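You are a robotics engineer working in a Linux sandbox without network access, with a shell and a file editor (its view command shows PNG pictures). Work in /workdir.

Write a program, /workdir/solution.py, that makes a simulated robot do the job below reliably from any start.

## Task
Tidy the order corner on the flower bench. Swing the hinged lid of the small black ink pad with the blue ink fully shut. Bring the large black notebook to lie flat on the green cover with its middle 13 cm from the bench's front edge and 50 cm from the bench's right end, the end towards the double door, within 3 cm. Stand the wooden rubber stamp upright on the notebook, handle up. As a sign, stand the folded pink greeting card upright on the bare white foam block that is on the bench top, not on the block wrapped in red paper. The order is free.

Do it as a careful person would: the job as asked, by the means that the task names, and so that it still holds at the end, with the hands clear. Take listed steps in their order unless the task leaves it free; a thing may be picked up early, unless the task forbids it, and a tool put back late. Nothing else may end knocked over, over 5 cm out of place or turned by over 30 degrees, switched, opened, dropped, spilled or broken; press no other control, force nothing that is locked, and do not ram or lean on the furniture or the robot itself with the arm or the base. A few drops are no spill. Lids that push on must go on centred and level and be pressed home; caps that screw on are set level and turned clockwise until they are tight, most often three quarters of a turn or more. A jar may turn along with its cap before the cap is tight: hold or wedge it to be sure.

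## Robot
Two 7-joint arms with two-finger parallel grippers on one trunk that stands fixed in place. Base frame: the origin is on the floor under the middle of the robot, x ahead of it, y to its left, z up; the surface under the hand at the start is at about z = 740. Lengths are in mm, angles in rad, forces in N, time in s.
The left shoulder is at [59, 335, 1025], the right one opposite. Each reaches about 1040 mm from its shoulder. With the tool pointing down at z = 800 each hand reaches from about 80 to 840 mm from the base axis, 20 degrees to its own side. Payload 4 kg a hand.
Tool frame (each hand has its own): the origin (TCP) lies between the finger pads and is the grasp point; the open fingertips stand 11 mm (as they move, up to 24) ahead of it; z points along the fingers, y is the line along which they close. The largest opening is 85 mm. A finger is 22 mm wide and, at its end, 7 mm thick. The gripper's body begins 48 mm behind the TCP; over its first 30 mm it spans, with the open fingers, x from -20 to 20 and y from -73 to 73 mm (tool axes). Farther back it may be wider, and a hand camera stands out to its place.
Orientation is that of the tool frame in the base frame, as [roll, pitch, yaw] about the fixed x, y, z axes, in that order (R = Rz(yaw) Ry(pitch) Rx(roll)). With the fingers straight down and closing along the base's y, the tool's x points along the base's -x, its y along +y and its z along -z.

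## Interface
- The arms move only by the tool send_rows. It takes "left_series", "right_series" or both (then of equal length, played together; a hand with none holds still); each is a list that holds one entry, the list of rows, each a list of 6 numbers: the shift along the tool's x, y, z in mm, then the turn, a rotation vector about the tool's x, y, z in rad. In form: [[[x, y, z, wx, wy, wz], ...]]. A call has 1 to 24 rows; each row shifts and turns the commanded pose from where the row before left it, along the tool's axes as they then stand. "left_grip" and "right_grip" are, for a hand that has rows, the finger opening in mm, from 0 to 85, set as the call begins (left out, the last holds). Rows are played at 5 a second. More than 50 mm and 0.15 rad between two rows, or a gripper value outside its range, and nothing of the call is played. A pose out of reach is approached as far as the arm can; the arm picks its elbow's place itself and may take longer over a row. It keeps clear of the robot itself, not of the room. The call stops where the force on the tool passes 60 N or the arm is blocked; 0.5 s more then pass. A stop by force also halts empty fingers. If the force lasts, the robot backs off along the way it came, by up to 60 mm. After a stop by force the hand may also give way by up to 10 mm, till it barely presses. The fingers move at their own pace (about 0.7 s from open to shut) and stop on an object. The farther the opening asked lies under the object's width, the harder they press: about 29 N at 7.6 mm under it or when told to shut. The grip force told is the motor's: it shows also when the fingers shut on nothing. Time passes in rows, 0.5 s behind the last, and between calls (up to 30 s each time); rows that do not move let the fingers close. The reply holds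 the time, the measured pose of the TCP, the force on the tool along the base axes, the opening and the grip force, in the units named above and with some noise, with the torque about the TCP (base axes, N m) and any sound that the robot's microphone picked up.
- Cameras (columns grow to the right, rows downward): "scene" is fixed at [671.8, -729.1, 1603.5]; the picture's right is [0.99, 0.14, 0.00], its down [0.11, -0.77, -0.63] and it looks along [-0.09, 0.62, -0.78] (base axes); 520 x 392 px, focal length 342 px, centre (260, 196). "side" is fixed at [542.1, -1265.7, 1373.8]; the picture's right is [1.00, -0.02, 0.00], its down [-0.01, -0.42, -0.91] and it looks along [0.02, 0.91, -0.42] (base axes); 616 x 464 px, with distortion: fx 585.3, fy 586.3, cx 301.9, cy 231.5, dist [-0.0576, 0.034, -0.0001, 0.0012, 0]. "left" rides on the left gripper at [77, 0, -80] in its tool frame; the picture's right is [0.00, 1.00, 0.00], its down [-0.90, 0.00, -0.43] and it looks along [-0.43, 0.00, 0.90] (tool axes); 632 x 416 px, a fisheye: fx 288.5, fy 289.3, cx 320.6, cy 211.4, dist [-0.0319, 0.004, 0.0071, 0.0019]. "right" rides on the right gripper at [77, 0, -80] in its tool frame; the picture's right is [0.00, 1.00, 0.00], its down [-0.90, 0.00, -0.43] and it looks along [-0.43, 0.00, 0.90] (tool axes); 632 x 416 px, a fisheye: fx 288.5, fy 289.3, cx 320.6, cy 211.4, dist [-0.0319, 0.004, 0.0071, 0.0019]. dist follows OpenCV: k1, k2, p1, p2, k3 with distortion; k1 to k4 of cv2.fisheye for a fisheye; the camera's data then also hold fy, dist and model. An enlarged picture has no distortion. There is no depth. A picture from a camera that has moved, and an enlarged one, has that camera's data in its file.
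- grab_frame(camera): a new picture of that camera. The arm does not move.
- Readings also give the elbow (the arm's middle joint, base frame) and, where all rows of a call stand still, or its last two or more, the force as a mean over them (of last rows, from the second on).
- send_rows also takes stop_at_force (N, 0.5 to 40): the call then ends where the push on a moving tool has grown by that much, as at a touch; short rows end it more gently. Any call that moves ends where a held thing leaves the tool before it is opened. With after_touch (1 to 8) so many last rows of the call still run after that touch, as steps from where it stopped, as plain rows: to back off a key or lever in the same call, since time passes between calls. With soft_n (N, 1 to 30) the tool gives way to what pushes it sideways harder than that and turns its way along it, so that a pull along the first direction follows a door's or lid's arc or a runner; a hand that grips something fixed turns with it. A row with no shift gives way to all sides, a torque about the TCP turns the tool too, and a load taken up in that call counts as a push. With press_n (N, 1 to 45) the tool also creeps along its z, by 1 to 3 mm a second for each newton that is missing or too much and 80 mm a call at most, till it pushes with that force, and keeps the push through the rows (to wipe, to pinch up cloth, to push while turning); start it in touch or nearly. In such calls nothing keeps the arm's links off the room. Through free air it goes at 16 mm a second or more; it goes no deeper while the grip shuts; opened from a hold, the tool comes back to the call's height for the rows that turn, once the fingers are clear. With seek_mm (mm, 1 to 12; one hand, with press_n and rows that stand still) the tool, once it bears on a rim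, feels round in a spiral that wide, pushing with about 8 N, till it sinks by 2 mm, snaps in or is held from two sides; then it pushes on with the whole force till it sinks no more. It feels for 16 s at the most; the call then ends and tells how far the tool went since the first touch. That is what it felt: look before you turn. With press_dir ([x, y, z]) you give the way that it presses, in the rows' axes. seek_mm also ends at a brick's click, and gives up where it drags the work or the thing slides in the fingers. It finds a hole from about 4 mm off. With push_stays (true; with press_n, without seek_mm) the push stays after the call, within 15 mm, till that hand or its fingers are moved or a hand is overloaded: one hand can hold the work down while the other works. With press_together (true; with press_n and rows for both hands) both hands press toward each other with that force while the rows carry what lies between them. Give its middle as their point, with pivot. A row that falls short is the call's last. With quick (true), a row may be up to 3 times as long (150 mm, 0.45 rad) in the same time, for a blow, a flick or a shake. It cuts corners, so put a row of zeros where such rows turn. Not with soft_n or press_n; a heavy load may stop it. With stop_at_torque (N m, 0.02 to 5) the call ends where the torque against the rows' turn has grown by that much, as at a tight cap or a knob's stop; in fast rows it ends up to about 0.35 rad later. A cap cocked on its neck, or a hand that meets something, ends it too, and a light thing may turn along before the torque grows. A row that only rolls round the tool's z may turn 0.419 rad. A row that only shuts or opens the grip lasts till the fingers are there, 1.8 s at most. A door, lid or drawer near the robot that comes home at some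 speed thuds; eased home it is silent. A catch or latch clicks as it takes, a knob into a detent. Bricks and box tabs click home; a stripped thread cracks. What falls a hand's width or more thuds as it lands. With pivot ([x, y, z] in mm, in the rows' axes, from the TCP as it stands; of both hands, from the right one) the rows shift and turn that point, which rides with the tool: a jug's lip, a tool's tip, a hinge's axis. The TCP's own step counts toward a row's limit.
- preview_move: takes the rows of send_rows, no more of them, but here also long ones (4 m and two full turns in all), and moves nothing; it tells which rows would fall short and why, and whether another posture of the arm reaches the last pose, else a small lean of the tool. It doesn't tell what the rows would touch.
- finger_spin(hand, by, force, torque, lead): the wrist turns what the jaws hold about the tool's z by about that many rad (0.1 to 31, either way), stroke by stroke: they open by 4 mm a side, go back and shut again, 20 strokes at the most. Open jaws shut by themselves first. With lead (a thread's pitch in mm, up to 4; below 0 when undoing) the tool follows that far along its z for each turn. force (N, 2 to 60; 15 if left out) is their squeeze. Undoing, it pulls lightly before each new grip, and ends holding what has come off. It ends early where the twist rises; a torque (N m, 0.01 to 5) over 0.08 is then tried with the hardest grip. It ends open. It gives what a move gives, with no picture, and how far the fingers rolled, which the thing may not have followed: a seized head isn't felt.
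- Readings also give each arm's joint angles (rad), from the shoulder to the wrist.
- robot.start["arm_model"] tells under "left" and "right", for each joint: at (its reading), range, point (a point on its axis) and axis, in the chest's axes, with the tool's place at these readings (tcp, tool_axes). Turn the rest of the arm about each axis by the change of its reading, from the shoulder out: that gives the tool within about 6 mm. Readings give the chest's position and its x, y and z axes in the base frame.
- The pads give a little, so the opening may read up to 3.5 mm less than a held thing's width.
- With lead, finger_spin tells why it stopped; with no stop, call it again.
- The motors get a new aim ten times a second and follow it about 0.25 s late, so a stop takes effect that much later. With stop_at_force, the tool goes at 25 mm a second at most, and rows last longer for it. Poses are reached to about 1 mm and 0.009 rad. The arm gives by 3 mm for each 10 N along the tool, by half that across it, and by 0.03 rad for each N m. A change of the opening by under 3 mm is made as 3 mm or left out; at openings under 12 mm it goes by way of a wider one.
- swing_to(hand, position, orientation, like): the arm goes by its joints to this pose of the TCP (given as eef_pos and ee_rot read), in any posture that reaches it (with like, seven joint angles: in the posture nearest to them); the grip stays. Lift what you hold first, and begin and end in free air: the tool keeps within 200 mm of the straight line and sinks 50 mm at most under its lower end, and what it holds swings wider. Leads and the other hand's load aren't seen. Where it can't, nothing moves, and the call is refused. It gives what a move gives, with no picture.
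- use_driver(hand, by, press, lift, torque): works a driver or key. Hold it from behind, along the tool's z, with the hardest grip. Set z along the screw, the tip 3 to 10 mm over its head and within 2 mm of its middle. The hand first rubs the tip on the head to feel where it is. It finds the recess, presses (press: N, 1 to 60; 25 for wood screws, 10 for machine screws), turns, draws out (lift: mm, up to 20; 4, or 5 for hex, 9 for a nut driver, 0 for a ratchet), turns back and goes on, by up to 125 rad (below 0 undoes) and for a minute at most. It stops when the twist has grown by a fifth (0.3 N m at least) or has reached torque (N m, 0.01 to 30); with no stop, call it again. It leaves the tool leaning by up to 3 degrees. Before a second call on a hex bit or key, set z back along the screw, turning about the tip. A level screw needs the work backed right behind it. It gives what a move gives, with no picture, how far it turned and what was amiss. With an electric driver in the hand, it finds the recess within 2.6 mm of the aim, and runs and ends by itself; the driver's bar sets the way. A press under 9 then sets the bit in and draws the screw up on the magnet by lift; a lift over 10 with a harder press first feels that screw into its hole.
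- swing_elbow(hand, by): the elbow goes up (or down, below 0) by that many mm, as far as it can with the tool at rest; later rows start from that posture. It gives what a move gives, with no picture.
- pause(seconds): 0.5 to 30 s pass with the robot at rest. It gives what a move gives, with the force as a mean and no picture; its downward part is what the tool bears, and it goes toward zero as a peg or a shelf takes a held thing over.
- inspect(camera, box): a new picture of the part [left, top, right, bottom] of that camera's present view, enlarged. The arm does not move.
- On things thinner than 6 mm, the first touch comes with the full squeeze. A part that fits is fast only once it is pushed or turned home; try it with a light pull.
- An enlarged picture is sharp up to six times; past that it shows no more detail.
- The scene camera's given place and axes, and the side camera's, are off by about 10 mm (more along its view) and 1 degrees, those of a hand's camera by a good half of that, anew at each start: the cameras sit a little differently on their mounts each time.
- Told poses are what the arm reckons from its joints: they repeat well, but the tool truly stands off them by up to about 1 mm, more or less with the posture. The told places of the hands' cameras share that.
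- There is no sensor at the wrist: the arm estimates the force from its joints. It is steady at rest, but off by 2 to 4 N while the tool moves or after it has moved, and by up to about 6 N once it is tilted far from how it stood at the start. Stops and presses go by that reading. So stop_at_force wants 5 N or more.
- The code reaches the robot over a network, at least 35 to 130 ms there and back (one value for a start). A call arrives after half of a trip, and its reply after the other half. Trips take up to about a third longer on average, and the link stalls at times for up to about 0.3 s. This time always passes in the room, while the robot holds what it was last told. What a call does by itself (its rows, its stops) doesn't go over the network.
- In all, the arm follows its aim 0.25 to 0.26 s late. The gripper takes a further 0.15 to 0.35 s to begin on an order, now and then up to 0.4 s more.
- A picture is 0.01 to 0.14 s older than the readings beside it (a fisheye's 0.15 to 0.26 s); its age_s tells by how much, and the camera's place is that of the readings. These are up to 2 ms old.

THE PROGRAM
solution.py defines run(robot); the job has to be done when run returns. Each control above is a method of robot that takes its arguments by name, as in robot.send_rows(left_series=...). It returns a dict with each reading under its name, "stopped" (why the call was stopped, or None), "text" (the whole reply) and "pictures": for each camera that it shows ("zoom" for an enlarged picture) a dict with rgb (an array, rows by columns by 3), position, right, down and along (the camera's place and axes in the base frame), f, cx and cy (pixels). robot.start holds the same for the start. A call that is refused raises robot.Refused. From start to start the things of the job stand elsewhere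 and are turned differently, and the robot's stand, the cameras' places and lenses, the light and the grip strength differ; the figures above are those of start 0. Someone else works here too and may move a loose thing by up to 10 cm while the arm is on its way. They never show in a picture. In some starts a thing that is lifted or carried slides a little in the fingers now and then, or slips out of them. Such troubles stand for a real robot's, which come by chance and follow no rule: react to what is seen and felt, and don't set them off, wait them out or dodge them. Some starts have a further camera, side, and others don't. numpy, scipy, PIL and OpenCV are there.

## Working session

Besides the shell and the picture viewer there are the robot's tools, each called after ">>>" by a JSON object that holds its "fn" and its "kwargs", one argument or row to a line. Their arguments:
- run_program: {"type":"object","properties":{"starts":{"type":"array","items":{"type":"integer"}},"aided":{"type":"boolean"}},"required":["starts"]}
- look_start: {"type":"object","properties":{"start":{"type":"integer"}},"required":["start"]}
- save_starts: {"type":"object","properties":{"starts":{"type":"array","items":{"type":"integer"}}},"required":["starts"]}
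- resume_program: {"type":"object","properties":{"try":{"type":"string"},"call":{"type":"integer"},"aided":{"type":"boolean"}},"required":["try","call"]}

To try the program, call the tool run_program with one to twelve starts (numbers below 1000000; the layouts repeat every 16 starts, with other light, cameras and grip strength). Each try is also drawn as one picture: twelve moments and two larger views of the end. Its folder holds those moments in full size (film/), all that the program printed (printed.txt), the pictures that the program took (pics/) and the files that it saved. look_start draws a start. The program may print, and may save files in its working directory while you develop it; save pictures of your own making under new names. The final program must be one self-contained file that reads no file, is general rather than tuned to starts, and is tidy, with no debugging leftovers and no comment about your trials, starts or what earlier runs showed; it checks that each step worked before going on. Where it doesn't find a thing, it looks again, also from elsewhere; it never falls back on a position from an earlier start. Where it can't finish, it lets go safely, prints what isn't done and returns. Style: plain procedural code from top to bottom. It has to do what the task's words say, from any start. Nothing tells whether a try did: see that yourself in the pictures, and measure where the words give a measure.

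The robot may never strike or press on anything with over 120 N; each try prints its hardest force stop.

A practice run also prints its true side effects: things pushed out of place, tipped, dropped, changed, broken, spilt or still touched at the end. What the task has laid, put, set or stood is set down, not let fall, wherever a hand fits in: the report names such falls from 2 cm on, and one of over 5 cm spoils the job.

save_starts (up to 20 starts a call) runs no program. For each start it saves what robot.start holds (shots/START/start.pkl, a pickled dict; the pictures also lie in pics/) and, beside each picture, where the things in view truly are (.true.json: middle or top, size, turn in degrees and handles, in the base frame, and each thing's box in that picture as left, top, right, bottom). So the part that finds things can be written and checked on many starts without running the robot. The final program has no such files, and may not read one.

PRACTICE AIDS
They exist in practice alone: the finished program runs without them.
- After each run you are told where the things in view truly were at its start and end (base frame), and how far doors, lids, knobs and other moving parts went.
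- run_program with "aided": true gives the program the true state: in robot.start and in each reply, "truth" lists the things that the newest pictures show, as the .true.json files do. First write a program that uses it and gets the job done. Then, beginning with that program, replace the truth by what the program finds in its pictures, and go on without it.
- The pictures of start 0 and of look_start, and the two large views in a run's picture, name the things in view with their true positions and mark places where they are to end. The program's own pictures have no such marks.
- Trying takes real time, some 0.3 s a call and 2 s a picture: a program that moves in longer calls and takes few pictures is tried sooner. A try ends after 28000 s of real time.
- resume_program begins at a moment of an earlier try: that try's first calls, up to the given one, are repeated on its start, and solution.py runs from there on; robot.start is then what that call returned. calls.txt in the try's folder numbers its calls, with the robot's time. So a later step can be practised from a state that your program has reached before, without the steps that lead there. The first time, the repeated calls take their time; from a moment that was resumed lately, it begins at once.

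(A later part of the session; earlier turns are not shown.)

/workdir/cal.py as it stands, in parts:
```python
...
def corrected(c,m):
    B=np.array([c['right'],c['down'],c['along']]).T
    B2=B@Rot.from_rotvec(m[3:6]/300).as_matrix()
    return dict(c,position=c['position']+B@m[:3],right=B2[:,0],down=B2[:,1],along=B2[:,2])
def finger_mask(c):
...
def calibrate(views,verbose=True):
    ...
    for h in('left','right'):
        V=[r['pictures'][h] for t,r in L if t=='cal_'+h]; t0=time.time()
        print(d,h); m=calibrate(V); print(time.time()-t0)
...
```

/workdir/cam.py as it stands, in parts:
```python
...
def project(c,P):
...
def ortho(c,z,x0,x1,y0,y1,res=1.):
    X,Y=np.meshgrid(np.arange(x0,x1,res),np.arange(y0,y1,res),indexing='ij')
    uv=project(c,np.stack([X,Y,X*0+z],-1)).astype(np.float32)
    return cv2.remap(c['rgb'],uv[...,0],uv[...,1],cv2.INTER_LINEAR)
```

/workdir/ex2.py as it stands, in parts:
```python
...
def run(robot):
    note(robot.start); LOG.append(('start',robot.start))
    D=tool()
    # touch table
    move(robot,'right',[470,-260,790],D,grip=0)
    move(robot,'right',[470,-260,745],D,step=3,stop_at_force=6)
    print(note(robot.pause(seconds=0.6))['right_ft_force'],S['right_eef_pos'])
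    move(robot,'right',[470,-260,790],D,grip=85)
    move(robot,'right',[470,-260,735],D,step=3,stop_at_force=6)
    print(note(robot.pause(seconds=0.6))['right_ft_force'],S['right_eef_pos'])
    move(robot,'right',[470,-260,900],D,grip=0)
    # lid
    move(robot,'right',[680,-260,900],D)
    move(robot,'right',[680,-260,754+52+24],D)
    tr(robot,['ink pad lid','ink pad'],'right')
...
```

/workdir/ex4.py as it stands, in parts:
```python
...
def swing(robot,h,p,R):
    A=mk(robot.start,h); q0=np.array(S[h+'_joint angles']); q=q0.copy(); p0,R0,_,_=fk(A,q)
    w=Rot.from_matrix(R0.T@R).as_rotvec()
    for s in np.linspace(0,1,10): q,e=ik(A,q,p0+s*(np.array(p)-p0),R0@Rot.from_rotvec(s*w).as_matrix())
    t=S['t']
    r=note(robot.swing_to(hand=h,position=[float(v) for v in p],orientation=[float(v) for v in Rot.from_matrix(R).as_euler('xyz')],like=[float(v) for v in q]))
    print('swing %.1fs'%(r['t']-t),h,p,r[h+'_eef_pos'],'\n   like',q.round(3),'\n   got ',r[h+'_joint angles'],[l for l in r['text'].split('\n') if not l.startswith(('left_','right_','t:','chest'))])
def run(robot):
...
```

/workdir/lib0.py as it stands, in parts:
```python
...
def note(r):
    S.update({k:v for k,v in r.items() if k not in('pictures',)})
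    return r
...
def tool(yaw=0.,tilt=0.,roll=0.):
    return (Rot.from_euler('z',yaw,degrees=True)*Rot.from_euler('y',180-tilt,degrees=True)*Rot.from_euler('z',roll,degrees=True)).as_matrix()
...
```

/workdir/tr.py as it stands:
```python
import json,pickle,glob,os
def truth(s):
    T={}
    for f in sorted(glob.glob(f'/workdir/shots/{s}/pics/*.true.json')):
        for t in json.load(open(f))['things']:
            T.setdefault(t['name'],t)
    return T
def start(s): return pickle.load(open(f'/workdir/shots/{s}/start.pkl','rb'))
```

```bash
cd /workdir; cat > col.py <<'E'
from cam import *
from tr import *
import sys
def rz(a): a=np.radians(a); return np.array([[np.cos(a),-np.sin(a),0],[np.sin(a),np.cos(a),0],[0,0,1]])
def samp(c,P):
    uv=project(c,P).round().astype(int); h,w=c['rgb'].shape[:2]
    ok=(uv[:,0]>=0)&(uv[:,0]<w)&(uv[:,1]>=0)&(uv[:,1]<h)
    if ok.sum()==0: return np.zeros(3)
    return np.median(c['rgb'][uv[ok,1],uv[ok,0]],0)
def f(c): 
    hsv=cv2.cvtColor(np.float32([[c]])/255,cv2.COLOR_RGB2HSV)[0,0]; return '%3d %.2f %.2f'%tuple(hsv)
g=np.array([[a,b,0] for a in np.linspace(-1,1,9) for b in np.linspace(-1,1,9)])
print('    green(L)        green(R)        note(L)         card(L)         foam(L)         blue(R)         stamp(R)       grey(L)')
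for s in range(int(sys.argv[1]),int(sys.argv[2])):
    T=truth(s); P=start(s)['pictures']; L,R=P['left'],P['right']; o=np.array(T['green bench cover']['top'])
    cc=T['greeting card']
    print('%2d'%s,' | '.join(f(x) for x in [samp(L,o+g*[80,60,0]),samp(R,o+g*[80,60,0]+[-20,-40,0]),samp(L,T['notebook']['centre']+g*40),
      samp(L,np.array(cc['centre'])+(g[:,[0,2,1]]*[20,0,30]+[0,-27,0])@rz(cc['yaw']).T),samp(L,T['foam block']['centre']+g*30+[0,0,23]),samp(R,T['ink pad']['centre']+g*20),samp(R,T['rubber stamp']['centre']+g*4+[0,0,22]),samp(L,o+[0,500,0]+g*[100,30,0])]))
E
python3 col.py 0 16
python3 -c "
from cal import *
L=pickle.load(open('runs/002_start0/log.pkl','rb'))
V=[r['pictures']['right'] for t,r in L if 'right' in r['pictures']]
m=calibrate(V)
z=[r['pictures']['zoom'] for t,r in L if t=='stampz'][0]
c=V[2]; k=corrected(c,m); B=np.array([c['right'],c['down'],c['along']]).T; B2=np.array([k['right'],k['down'],k['along']]).T; Q=B2@B.T
z=dict(z,position=k['position'],right=Q@z['right'],down=Q@z['down'],along=Q@z['along'])
d=np.array([636,-507,0])-z['position']*[1,1,0]; d/=np.linalg.norm(d); n=np.array([-d[1],d[0],0])
A,Z=np.meshgrid(np.arange(-50,50,1/6),np.arange(95,-20,-1/6))
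uv=project(z,np.array([636,-507,740])+A[...,None]*n+Z[...,None]*[0,0,1]).astype(np.float32)
im=cv2.remap(z['rgb'],uv[...,0],uv[...,1],cv2.INTER_CUBIC)
for h in range(0,90,10): cv2.line(im,(0,(95-h)*6),(600,(95-h)*6),(0,255,255),1); cv2.putText(im,str(h),(0,(95-h)*6),0,.5,(255,255,255))
for a in range(-20,21,10): cv2.line(im,((a+50)*6,0),((a+50)*6,690),(0,255,255),1)
from col import rz
" 2>/dev/null; python3 - <<'E'
from cal import *
L=pickle.load(open('runs/002_start0/log.pkl','rb'))
V=[r['pictures']['right'] for t,r in L if 'right' in r['pictures']]
m=calibrate(V,False)
z=[r['pictures']['zoom'] for t,r in L if t=='stampz'][0]
c=V[2]; k=corrected(c,m); B=np.array([c['right'],c['down'],c['along']]).T; B2=np.array([k['right'],k['down'],k['along']]).T; Q=B2@B.T
z=dict(z,position=k['position'],right=Q@z['right'],down=Q@z['down'],along=Q@z['along'])
d=np.array([636,-507,0])-z['position']*[1,1,0]; d/=np.linalg.norm(d); n=np.array([-d[1],d[0],0])
A,Z=np.meshgrid(np.arange(-40,40,1/6),np.arange(95,-20,-1/6))
pr=lambda P:(lambda q:(int(((q-[636,-507,740])@n+40)*6),int((95-(q[2]-740))*6)))(z['position']+(P-z['position'])*(((np.array([636,-507,740])-z['position'])@d)/((P-z['position'])@d)))
uv=project(z,np.array([636,-507,740])+A[...,None]*n+Z[...,None]*[0,0,1]).astype(np.float32)
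im=cv2.remap(z['rgb'],uv[...,0],uv[...,1],cv2.INTER_CUBIC)
for h in range(0,90,10): cv2.line(im,(0,(95-h)*6),(600,(95-h)*6),(0,255,255),1); cv2.putText(im,str(h),(0,(95-h)*6),0,.5,(255,255,255))
for a in range(-20,21,10): cv2.line(im,((a+40)*6,0),((a+40)*6,690),(0,255,255),1)
R=Rot.from_euler('z',-19,degrees=True).as_matrix()
for h in (0,20):
  for a in(-31,31):
    for b in(-16,16): cv2.circle(im,pr(np.array([636,-507,740])+R@[a,b,h]),3,(255,0,255),-1)
cv2.imwrite('v/a.png',im[...,::-1])
E
```

```text
    green(L)        green(R)        note(L)         card(L)         foam(L)         blue(R)         stamp(R)       grey(L)
 0 123 0.37 0.20 | 116 0.32 0.21 | 340 0.03 0.35 | 342 0.39 0.70 |  29 0.02 0.98 | 229 0.64 0.62 |  33 0.48 0.69 |  80 0.05 0.43
 1  84 0.26 0.26 | 103 0.37 0.27 |  25 0.09 0.30 | 343 0.33 0.98 | 120 0.01 0.89 | 229 0.62 0.58 |  34 0.47 0.96 |  10 0.32 0.56
 2 138 0.37 0.24 | 134 0.38 0.22 |   0 0.01 0.29 | 342 0.39 0.63 | 200 0.07 1.00 | 229 0.70 0.50 |  34 0.35 0.85 | 351 0.06 0.46
 3 109 0.37 0.18 | 131 0.40 0.21 |  23 0.12 0.32 | 351 0.44 0.65 |  27 0.05 0.94 | 229 0.62 0.64 |  34 0.46 0.86 |  41 0.15 0.43
 4 126 0.40 0.18 | 120 0.33 0.20 |  90 0.03 0.28 | 347 0.52 0.36 | 174 0.06 0.83 | 229 0.65 0.51 |  36 0.51 0.71 |  85 0.08 0.34
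 5 131 0.33 0.19 | 139 0.34 0.24 | 225 0.06 0.28 | 343 0.48 0.27 | 204 0.07 0.86 | 228 0.69 0.75 |  37 0.41 0.78 | 162 0.07 0.42
 6 102 0.35 0.19 | 113 0.35 0.22 |  25 0.17 0.31 | 350 0.44 0.69 |  34 0.08 0.92 | 231 0.61 0.61 |  28 0.23 0.45 |  37 0.17 0.37
 7 127 0.29 0.23 | 120 0.29 0.28 | 225 0.08 0.38 | 333 0.36 0.76 | 210 0.08 0.94 | 230 0.66 0.59 |  30 0.51 0.74 | 159 0.05 0.45
 8 120 0.30 0.24 | 130 0.32 0.28 |  19 0.03 0.39 | 341 0.35 0.95 | 159 0.01 0.93 | 230 0.65 0.67 |  34 0.45 0.85 |   8 0.06 0.46
 9 106 0.20 0.26 | 139 0.37 0.31 | 320 0.03 0.36 | 337 0.37 0.78 |  59 0.01 1.00 | 228 0.66 0.81 |  34 0.45 0.87 |  42 0.05 0.59
10 112 0.29 0.34 | 131 0.33 0.32 |  14 0.07 0.47 | 344 0.38 0.95 |   0 0.00 1.00 | 229 0.65 0.68 |  44 0.33 1.00 |  42 0.09 0.60
11 128 0.34 0.24 | 131 0.37 0.22 | 340 0.04 0.31 | 346 0.60 0.20 | 210 0.04 0.86 | 229 0.68 0.50 |  32 0.50 0.66 |  70 0.06 0.38
12 240 0.04 0.29 |  76 0.20 0.22 | 228 0.06 0.30 | 341 0.50 0.27 | 211 0.10 0.97 | 229 0.68 0.47 |  33 0.43 0.75 | 186 0.07 0.49
13 117 0.33 0.24 | 109 0.31 0.27 |   0 0.01 0.37 | 337 0.36 0.81 |   0 0.00 1.00 | 231 0.57 0.70 |  29 0.24 0.20 |  84 0.04 0.51
14 122 0.33 0.24 | 125 0.33 0.25 |  14 0.05 0.30 | 341 0.41 0.73 | 240 0.00 0.88 | 229 0.68 0.55 |  33 0.43 0.71 |  52 0.07 0.45
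15 106 0.33 0.22 | 112 0.34 0.18 |  23 0.15 0.35 | 350 0.40 0.82 |  34 0.05 1.00 | 230 0.62 0.60 |  33 0.54 0.60 |  15 0.20 0.45
 n 146 before 3.8 med 0.45 inl 1.00 [-8.39 -0.67  4.43  1.14  2.61  0.41 -2.38]
 n 158 before 0.5 med 0.49 inl 1.00 [-8.59 -0.28  4.3   1.23  2.79  0.46 -2.12]
    green(L)        green(R)        note(L)         card(L)         foam(L)         blue(R)         stamp(R)       grey(L)
```

View /workdir/v/a.png

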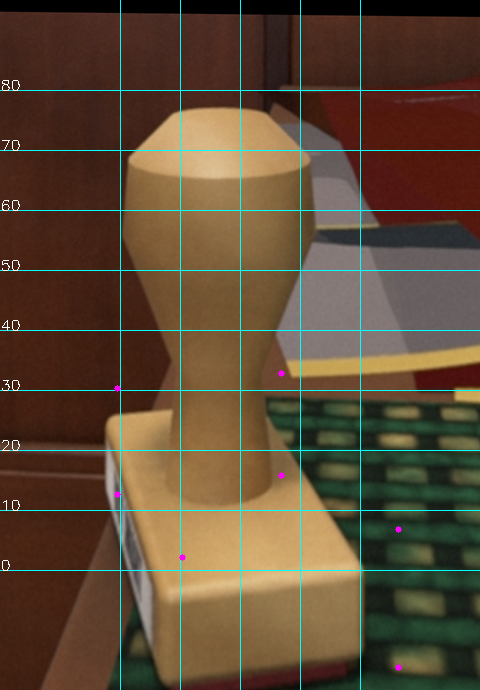

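```bash
cd /workdir; python3 - <<'E'
from cam import *
import pickle
from scipy.spatial.transform import Rotation as Rot
L=pickle.load(open('runs/004_start0/log.pkl','rb'))
out=[]
st=L[0][1]
Z=[r for t,r in L if t=='z']
for r,h,cam in [(st,'right','side'),(Z[0],'left','zoom'),(Z[2],'left','zoom')]:
    c=r['pictures'][cam]; p=np.array(r[h+'_eef_pos']); R=Rot.from_euler('xyz',r[h+'_ee_rot']).as_matrix()
    X,Zz=np.meshgrid(np.arange(130,-110,-.5),np.arange(-260,40,.5))
    uv=project(c,p+X[...,None]*R[:,0]+Zz[...,None]*R[:,2]).astype(np.float32)
    im=cv2.remap(c['rgb'],uv[...,0],uv[...,1],cv2.INTER_CUBIC)
    for x in range(-100,130,50): cv2.line(im,((130-x)*2,0),((130-x)*2,600),(255,255,0),1); cv2.putText(im,str(x),((130-x)*2,12),0,.45,(255,0,0))
    for z in range(-250,40,50): cv2.line(im,(0,(z+260)*2),(480,(z+260)*2),(255,255,0),1); cv2.putText(im,str(z),(0,(z+260)*2),0,.45,(255,0,0))
    out.append(im)
cv2.imwrite('v/a.png',np.hstack(out)[...,::-1])
E
```

```text
Traceback (most recent call last):
  File "<stdin>", line 9, in <module>
KeyError: 'left_eef_pos'
```

View /workdir/v/a.png

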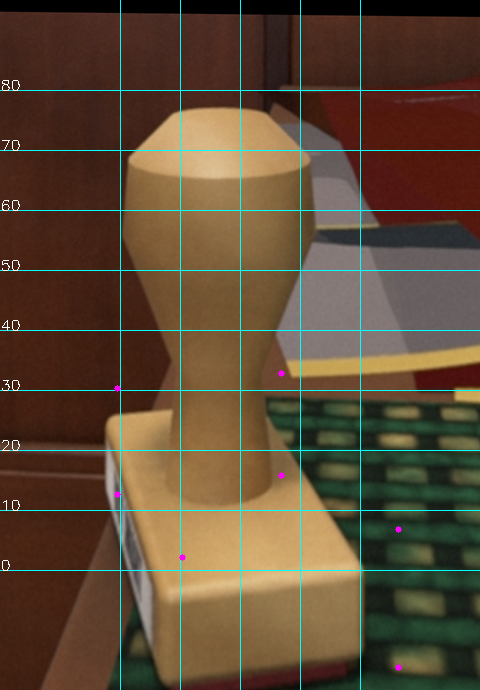

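```bash
cd /workdir; python3 - <<'E'
from cam import *
from lib0 import tool
import pickle
from scipy.spatial.transform import Rotation as Rot
L=pickle.load(open('runs/004_start0/log.pkl','rb'))
print(L[1][1].keys())
out=[]
st=L[0][1]
Z=[r for t,r in L if t=='z']
for c,p,R in [(st['pictures']['side'],np.array(st['right_eef_pos']),tool()),(Z[0]['pictures']['zoom'],np.array([640.8,487.9,879.9]),tool(17)),(Z[2]['pictures']['zoom'],np.array([674.3,499,889.9]),tool(17,35))]:
    X,Zz=np.meshgrid(np.arange(130,-110,-.5),np.arange(-260,40,.5))
    uv=project(c,p+X[...,None]*R[:,0]+Zz[...,None]*R[:,2]).astype(np.float32)
    im=cv2.remap(c['rgb'],uv[...,0],uv[...,1],cv2.INTER_CUBIC)
    for x in range(-100,130,50): cv2.line(im,((130-x)*2,0),((130-x)*2,600),(255,255,0),1); cv2.putText(im,str(x),((130-x)*2,12),0,.45,(255,0,0))
    for z in range(-250,40,50): cv2.line(im,(0,(z+260)*2),(480,(z+260)*2),(255,255,0),1); cv2.putText(im,str(z),(0,(z+260)*2),0,.45,(255,0,0))
    out.append(im)
cv2.imwrite('v/a.png',np.hstack(out)[...,::-1])
E
```

```text
dict_keys(['stopped', 'text', 'taken', 'truth', 'pictures'])
```

View /workdir/v/a.png

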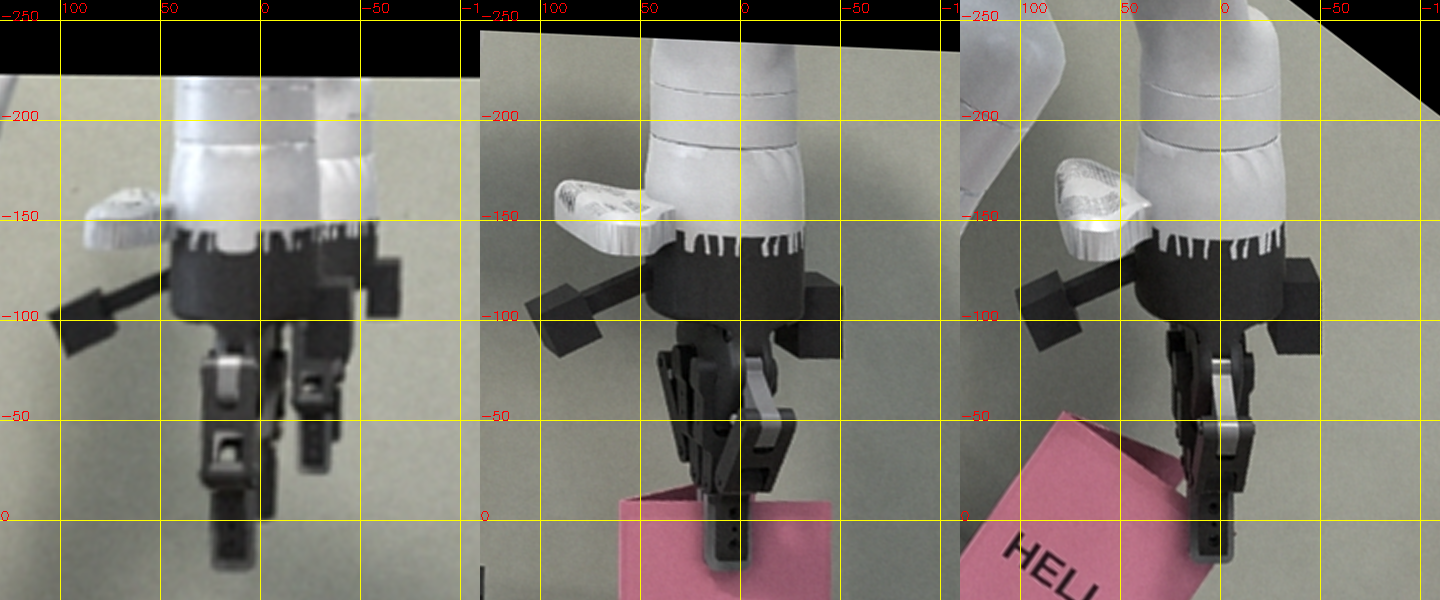

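```bash
cd /workdir; cat > wb.py <<'E'
from cam import *
from tr import *
import sys
for s in range(16):
    T=truth(s); P=start(s)['pictures']; o=np.array(T['green bench cover']['top']); line='%2d'%s
    for h,dy in (('left',200),('right',-150)):
        c=P[h]; rgb=ortho(c,740,o[0]-100,o[0]+110,o[1]+dy-220,o[1]+dy+220).astype(np.float32)
        b=cv2.GaussianBlur(rgb,(0,0),6); gr=(b[...,1]>b[...,0]*1.12)&(b[...,1]>b[...,2]*1.12)
        gr=cv2.erode(gr.astype(np.uint8),np.ones((15,15)))>0
        m=np.median(b[gr]/b[gr][:,1:2],0)
        n=T['notebook']['centre']; nb=np.median(ortho(c,753,n[0]-40,n[0]+20,n[1]-35,n[1]+35).reshape(-1,3),0)
        line+='  | %s cover %.2f %.2f (%.2f) V %3d note %.2f %.2f  ratio %.2f %.2f'%(h[0],m[0],m[2],gr.mean(),np.median(b[gr][:,1]),nb[0]/nb[1],nb[2]/nb[1],m[0]/(nb[0]/nb[1]),m[2]/(nb[2]/nb[1]))
    print(line)
E
python3 wb.py
```

```text
 0  | l cover 0.79 0.71 (0.59) V  59 note 1.04 1.00  ratio 0.76 0.71  | r cover 0.78 0.69 (0.85) V  63 note 1.05 0.97  ratio 0.74 0.72
 1  | l cover 0.78 0.67 (0.49) V  58 note 1.04 0.96  ratio 0.75 0.70  | r cover 0.79 0.65 (0.67) V  69 note 1.05 0.92  ratio 0.75 0.71
 2  | l cover 0.74 0.72 (0.60) V  61 note 1.00 1.00  ratio 0.74 0.72  | r cover 0.74 0.71 (0.85) V  52 note 1.04 1.02  ratio 0.71 0.70
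 3  | l cover 0.80 0.64 (0.51) V  50 note 1.08 0.95  ratio 0.74 0.68  | r cover 0.77 0.69 (0.79) V  64 note 1.04 0.96  ratio 0.74 0.73
 4  | l cover 0.74 0.67 (0.59) V  47 note 0.99 0.97  ratio 0.75 0.69  | r cover 0.75 0.67 (0.83) V  54 note 1.02 0.95  ratio 0.74 0.71
 5  | l cover 0.74 0.73 (0.59) V  46 note 0.99 1.04  ratio 0.75 0.70  | r cover 0.71 0.77 (0.81) V  72 note 0.94 1.04  ratio 0.76 0.74
 6  | l cover 0.81 0.62 (0.32) V  52 note 1.11 0.92  ratio 0.73 0.68  | r cover 0.81 0.67 (0.66) V  59 note 1.10 0.93  ratio 0.74 0.73
 7  | l cover 0.75 0.73 (0.69) V  61 note 0.98 1.07  ratio 0.77 0.69  | r cover 0.80 0.71 (0.75) V  67 note 1.09 0.99  ratio 0.74 0.72
 8  | l cover 0.79 0.69 (0.58) V  62 note 1.03 1.00  ratio 0.76 0.69  | r cover 0.78 0.74 (0.81) V  70 note 1.05 1.00  ratio 0.74 0.74
 9  | l cover 0.78 0.72 (0.66) V  72 note 1.03 1.02  ratio 0.75 0.70  | r cover 0.75 0.75 (0.69) V  82 note 0.99 1.03  ratio 0.76 0.72
10  | l cover 0.80 0.70 (0.59) V  82 note 1.05 0.98  ratio 0.76 0.71  | r cover 0.75 0.71 (0.78) V  85 note 1.02 0.98  ratio 0.74 0.73
11  | l cover 0.77 0.70 (0.56) V  58 note 1.03 1.00  ratio 0.75 0.70  | r cover 0.76 0.70 (0.84) V  55 note 1.03 0.98  ratio 0.73 0.71
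12  | l cover 0.75 0.76 (0.66) V  56 note 0.99 1.05  ratio 0.76 0.72  | r cover 0.73 0.75 (0.60) V  56 note 1.00 1.07  ratio 0.73 0.71
13  | l cover 0.77 0.70 (0.59) V  70 note 1.02 1.00  ratio 0.75 0.70  | r cover 0.82 0.66 (0.57) V  76 note 1.08 0.92  ratio 0.75 0.72
14  | l cover 0.79 0.70 (0.61) V  59 note 1.05 1.00  ratio 0.75 0.70  | r cover 0.76 0.70 (0.82) V  62 note 1.05 0.98  ratio 0.73 0.71
15  | l cover 0.81 0.66 (0.43) V  60 note 1.09 0.94  ratio 0.75 0.71  | r cover 0.80 0.67 (0.75) V  56 note 1.09 0.93  ratio 0.73 0.72
```

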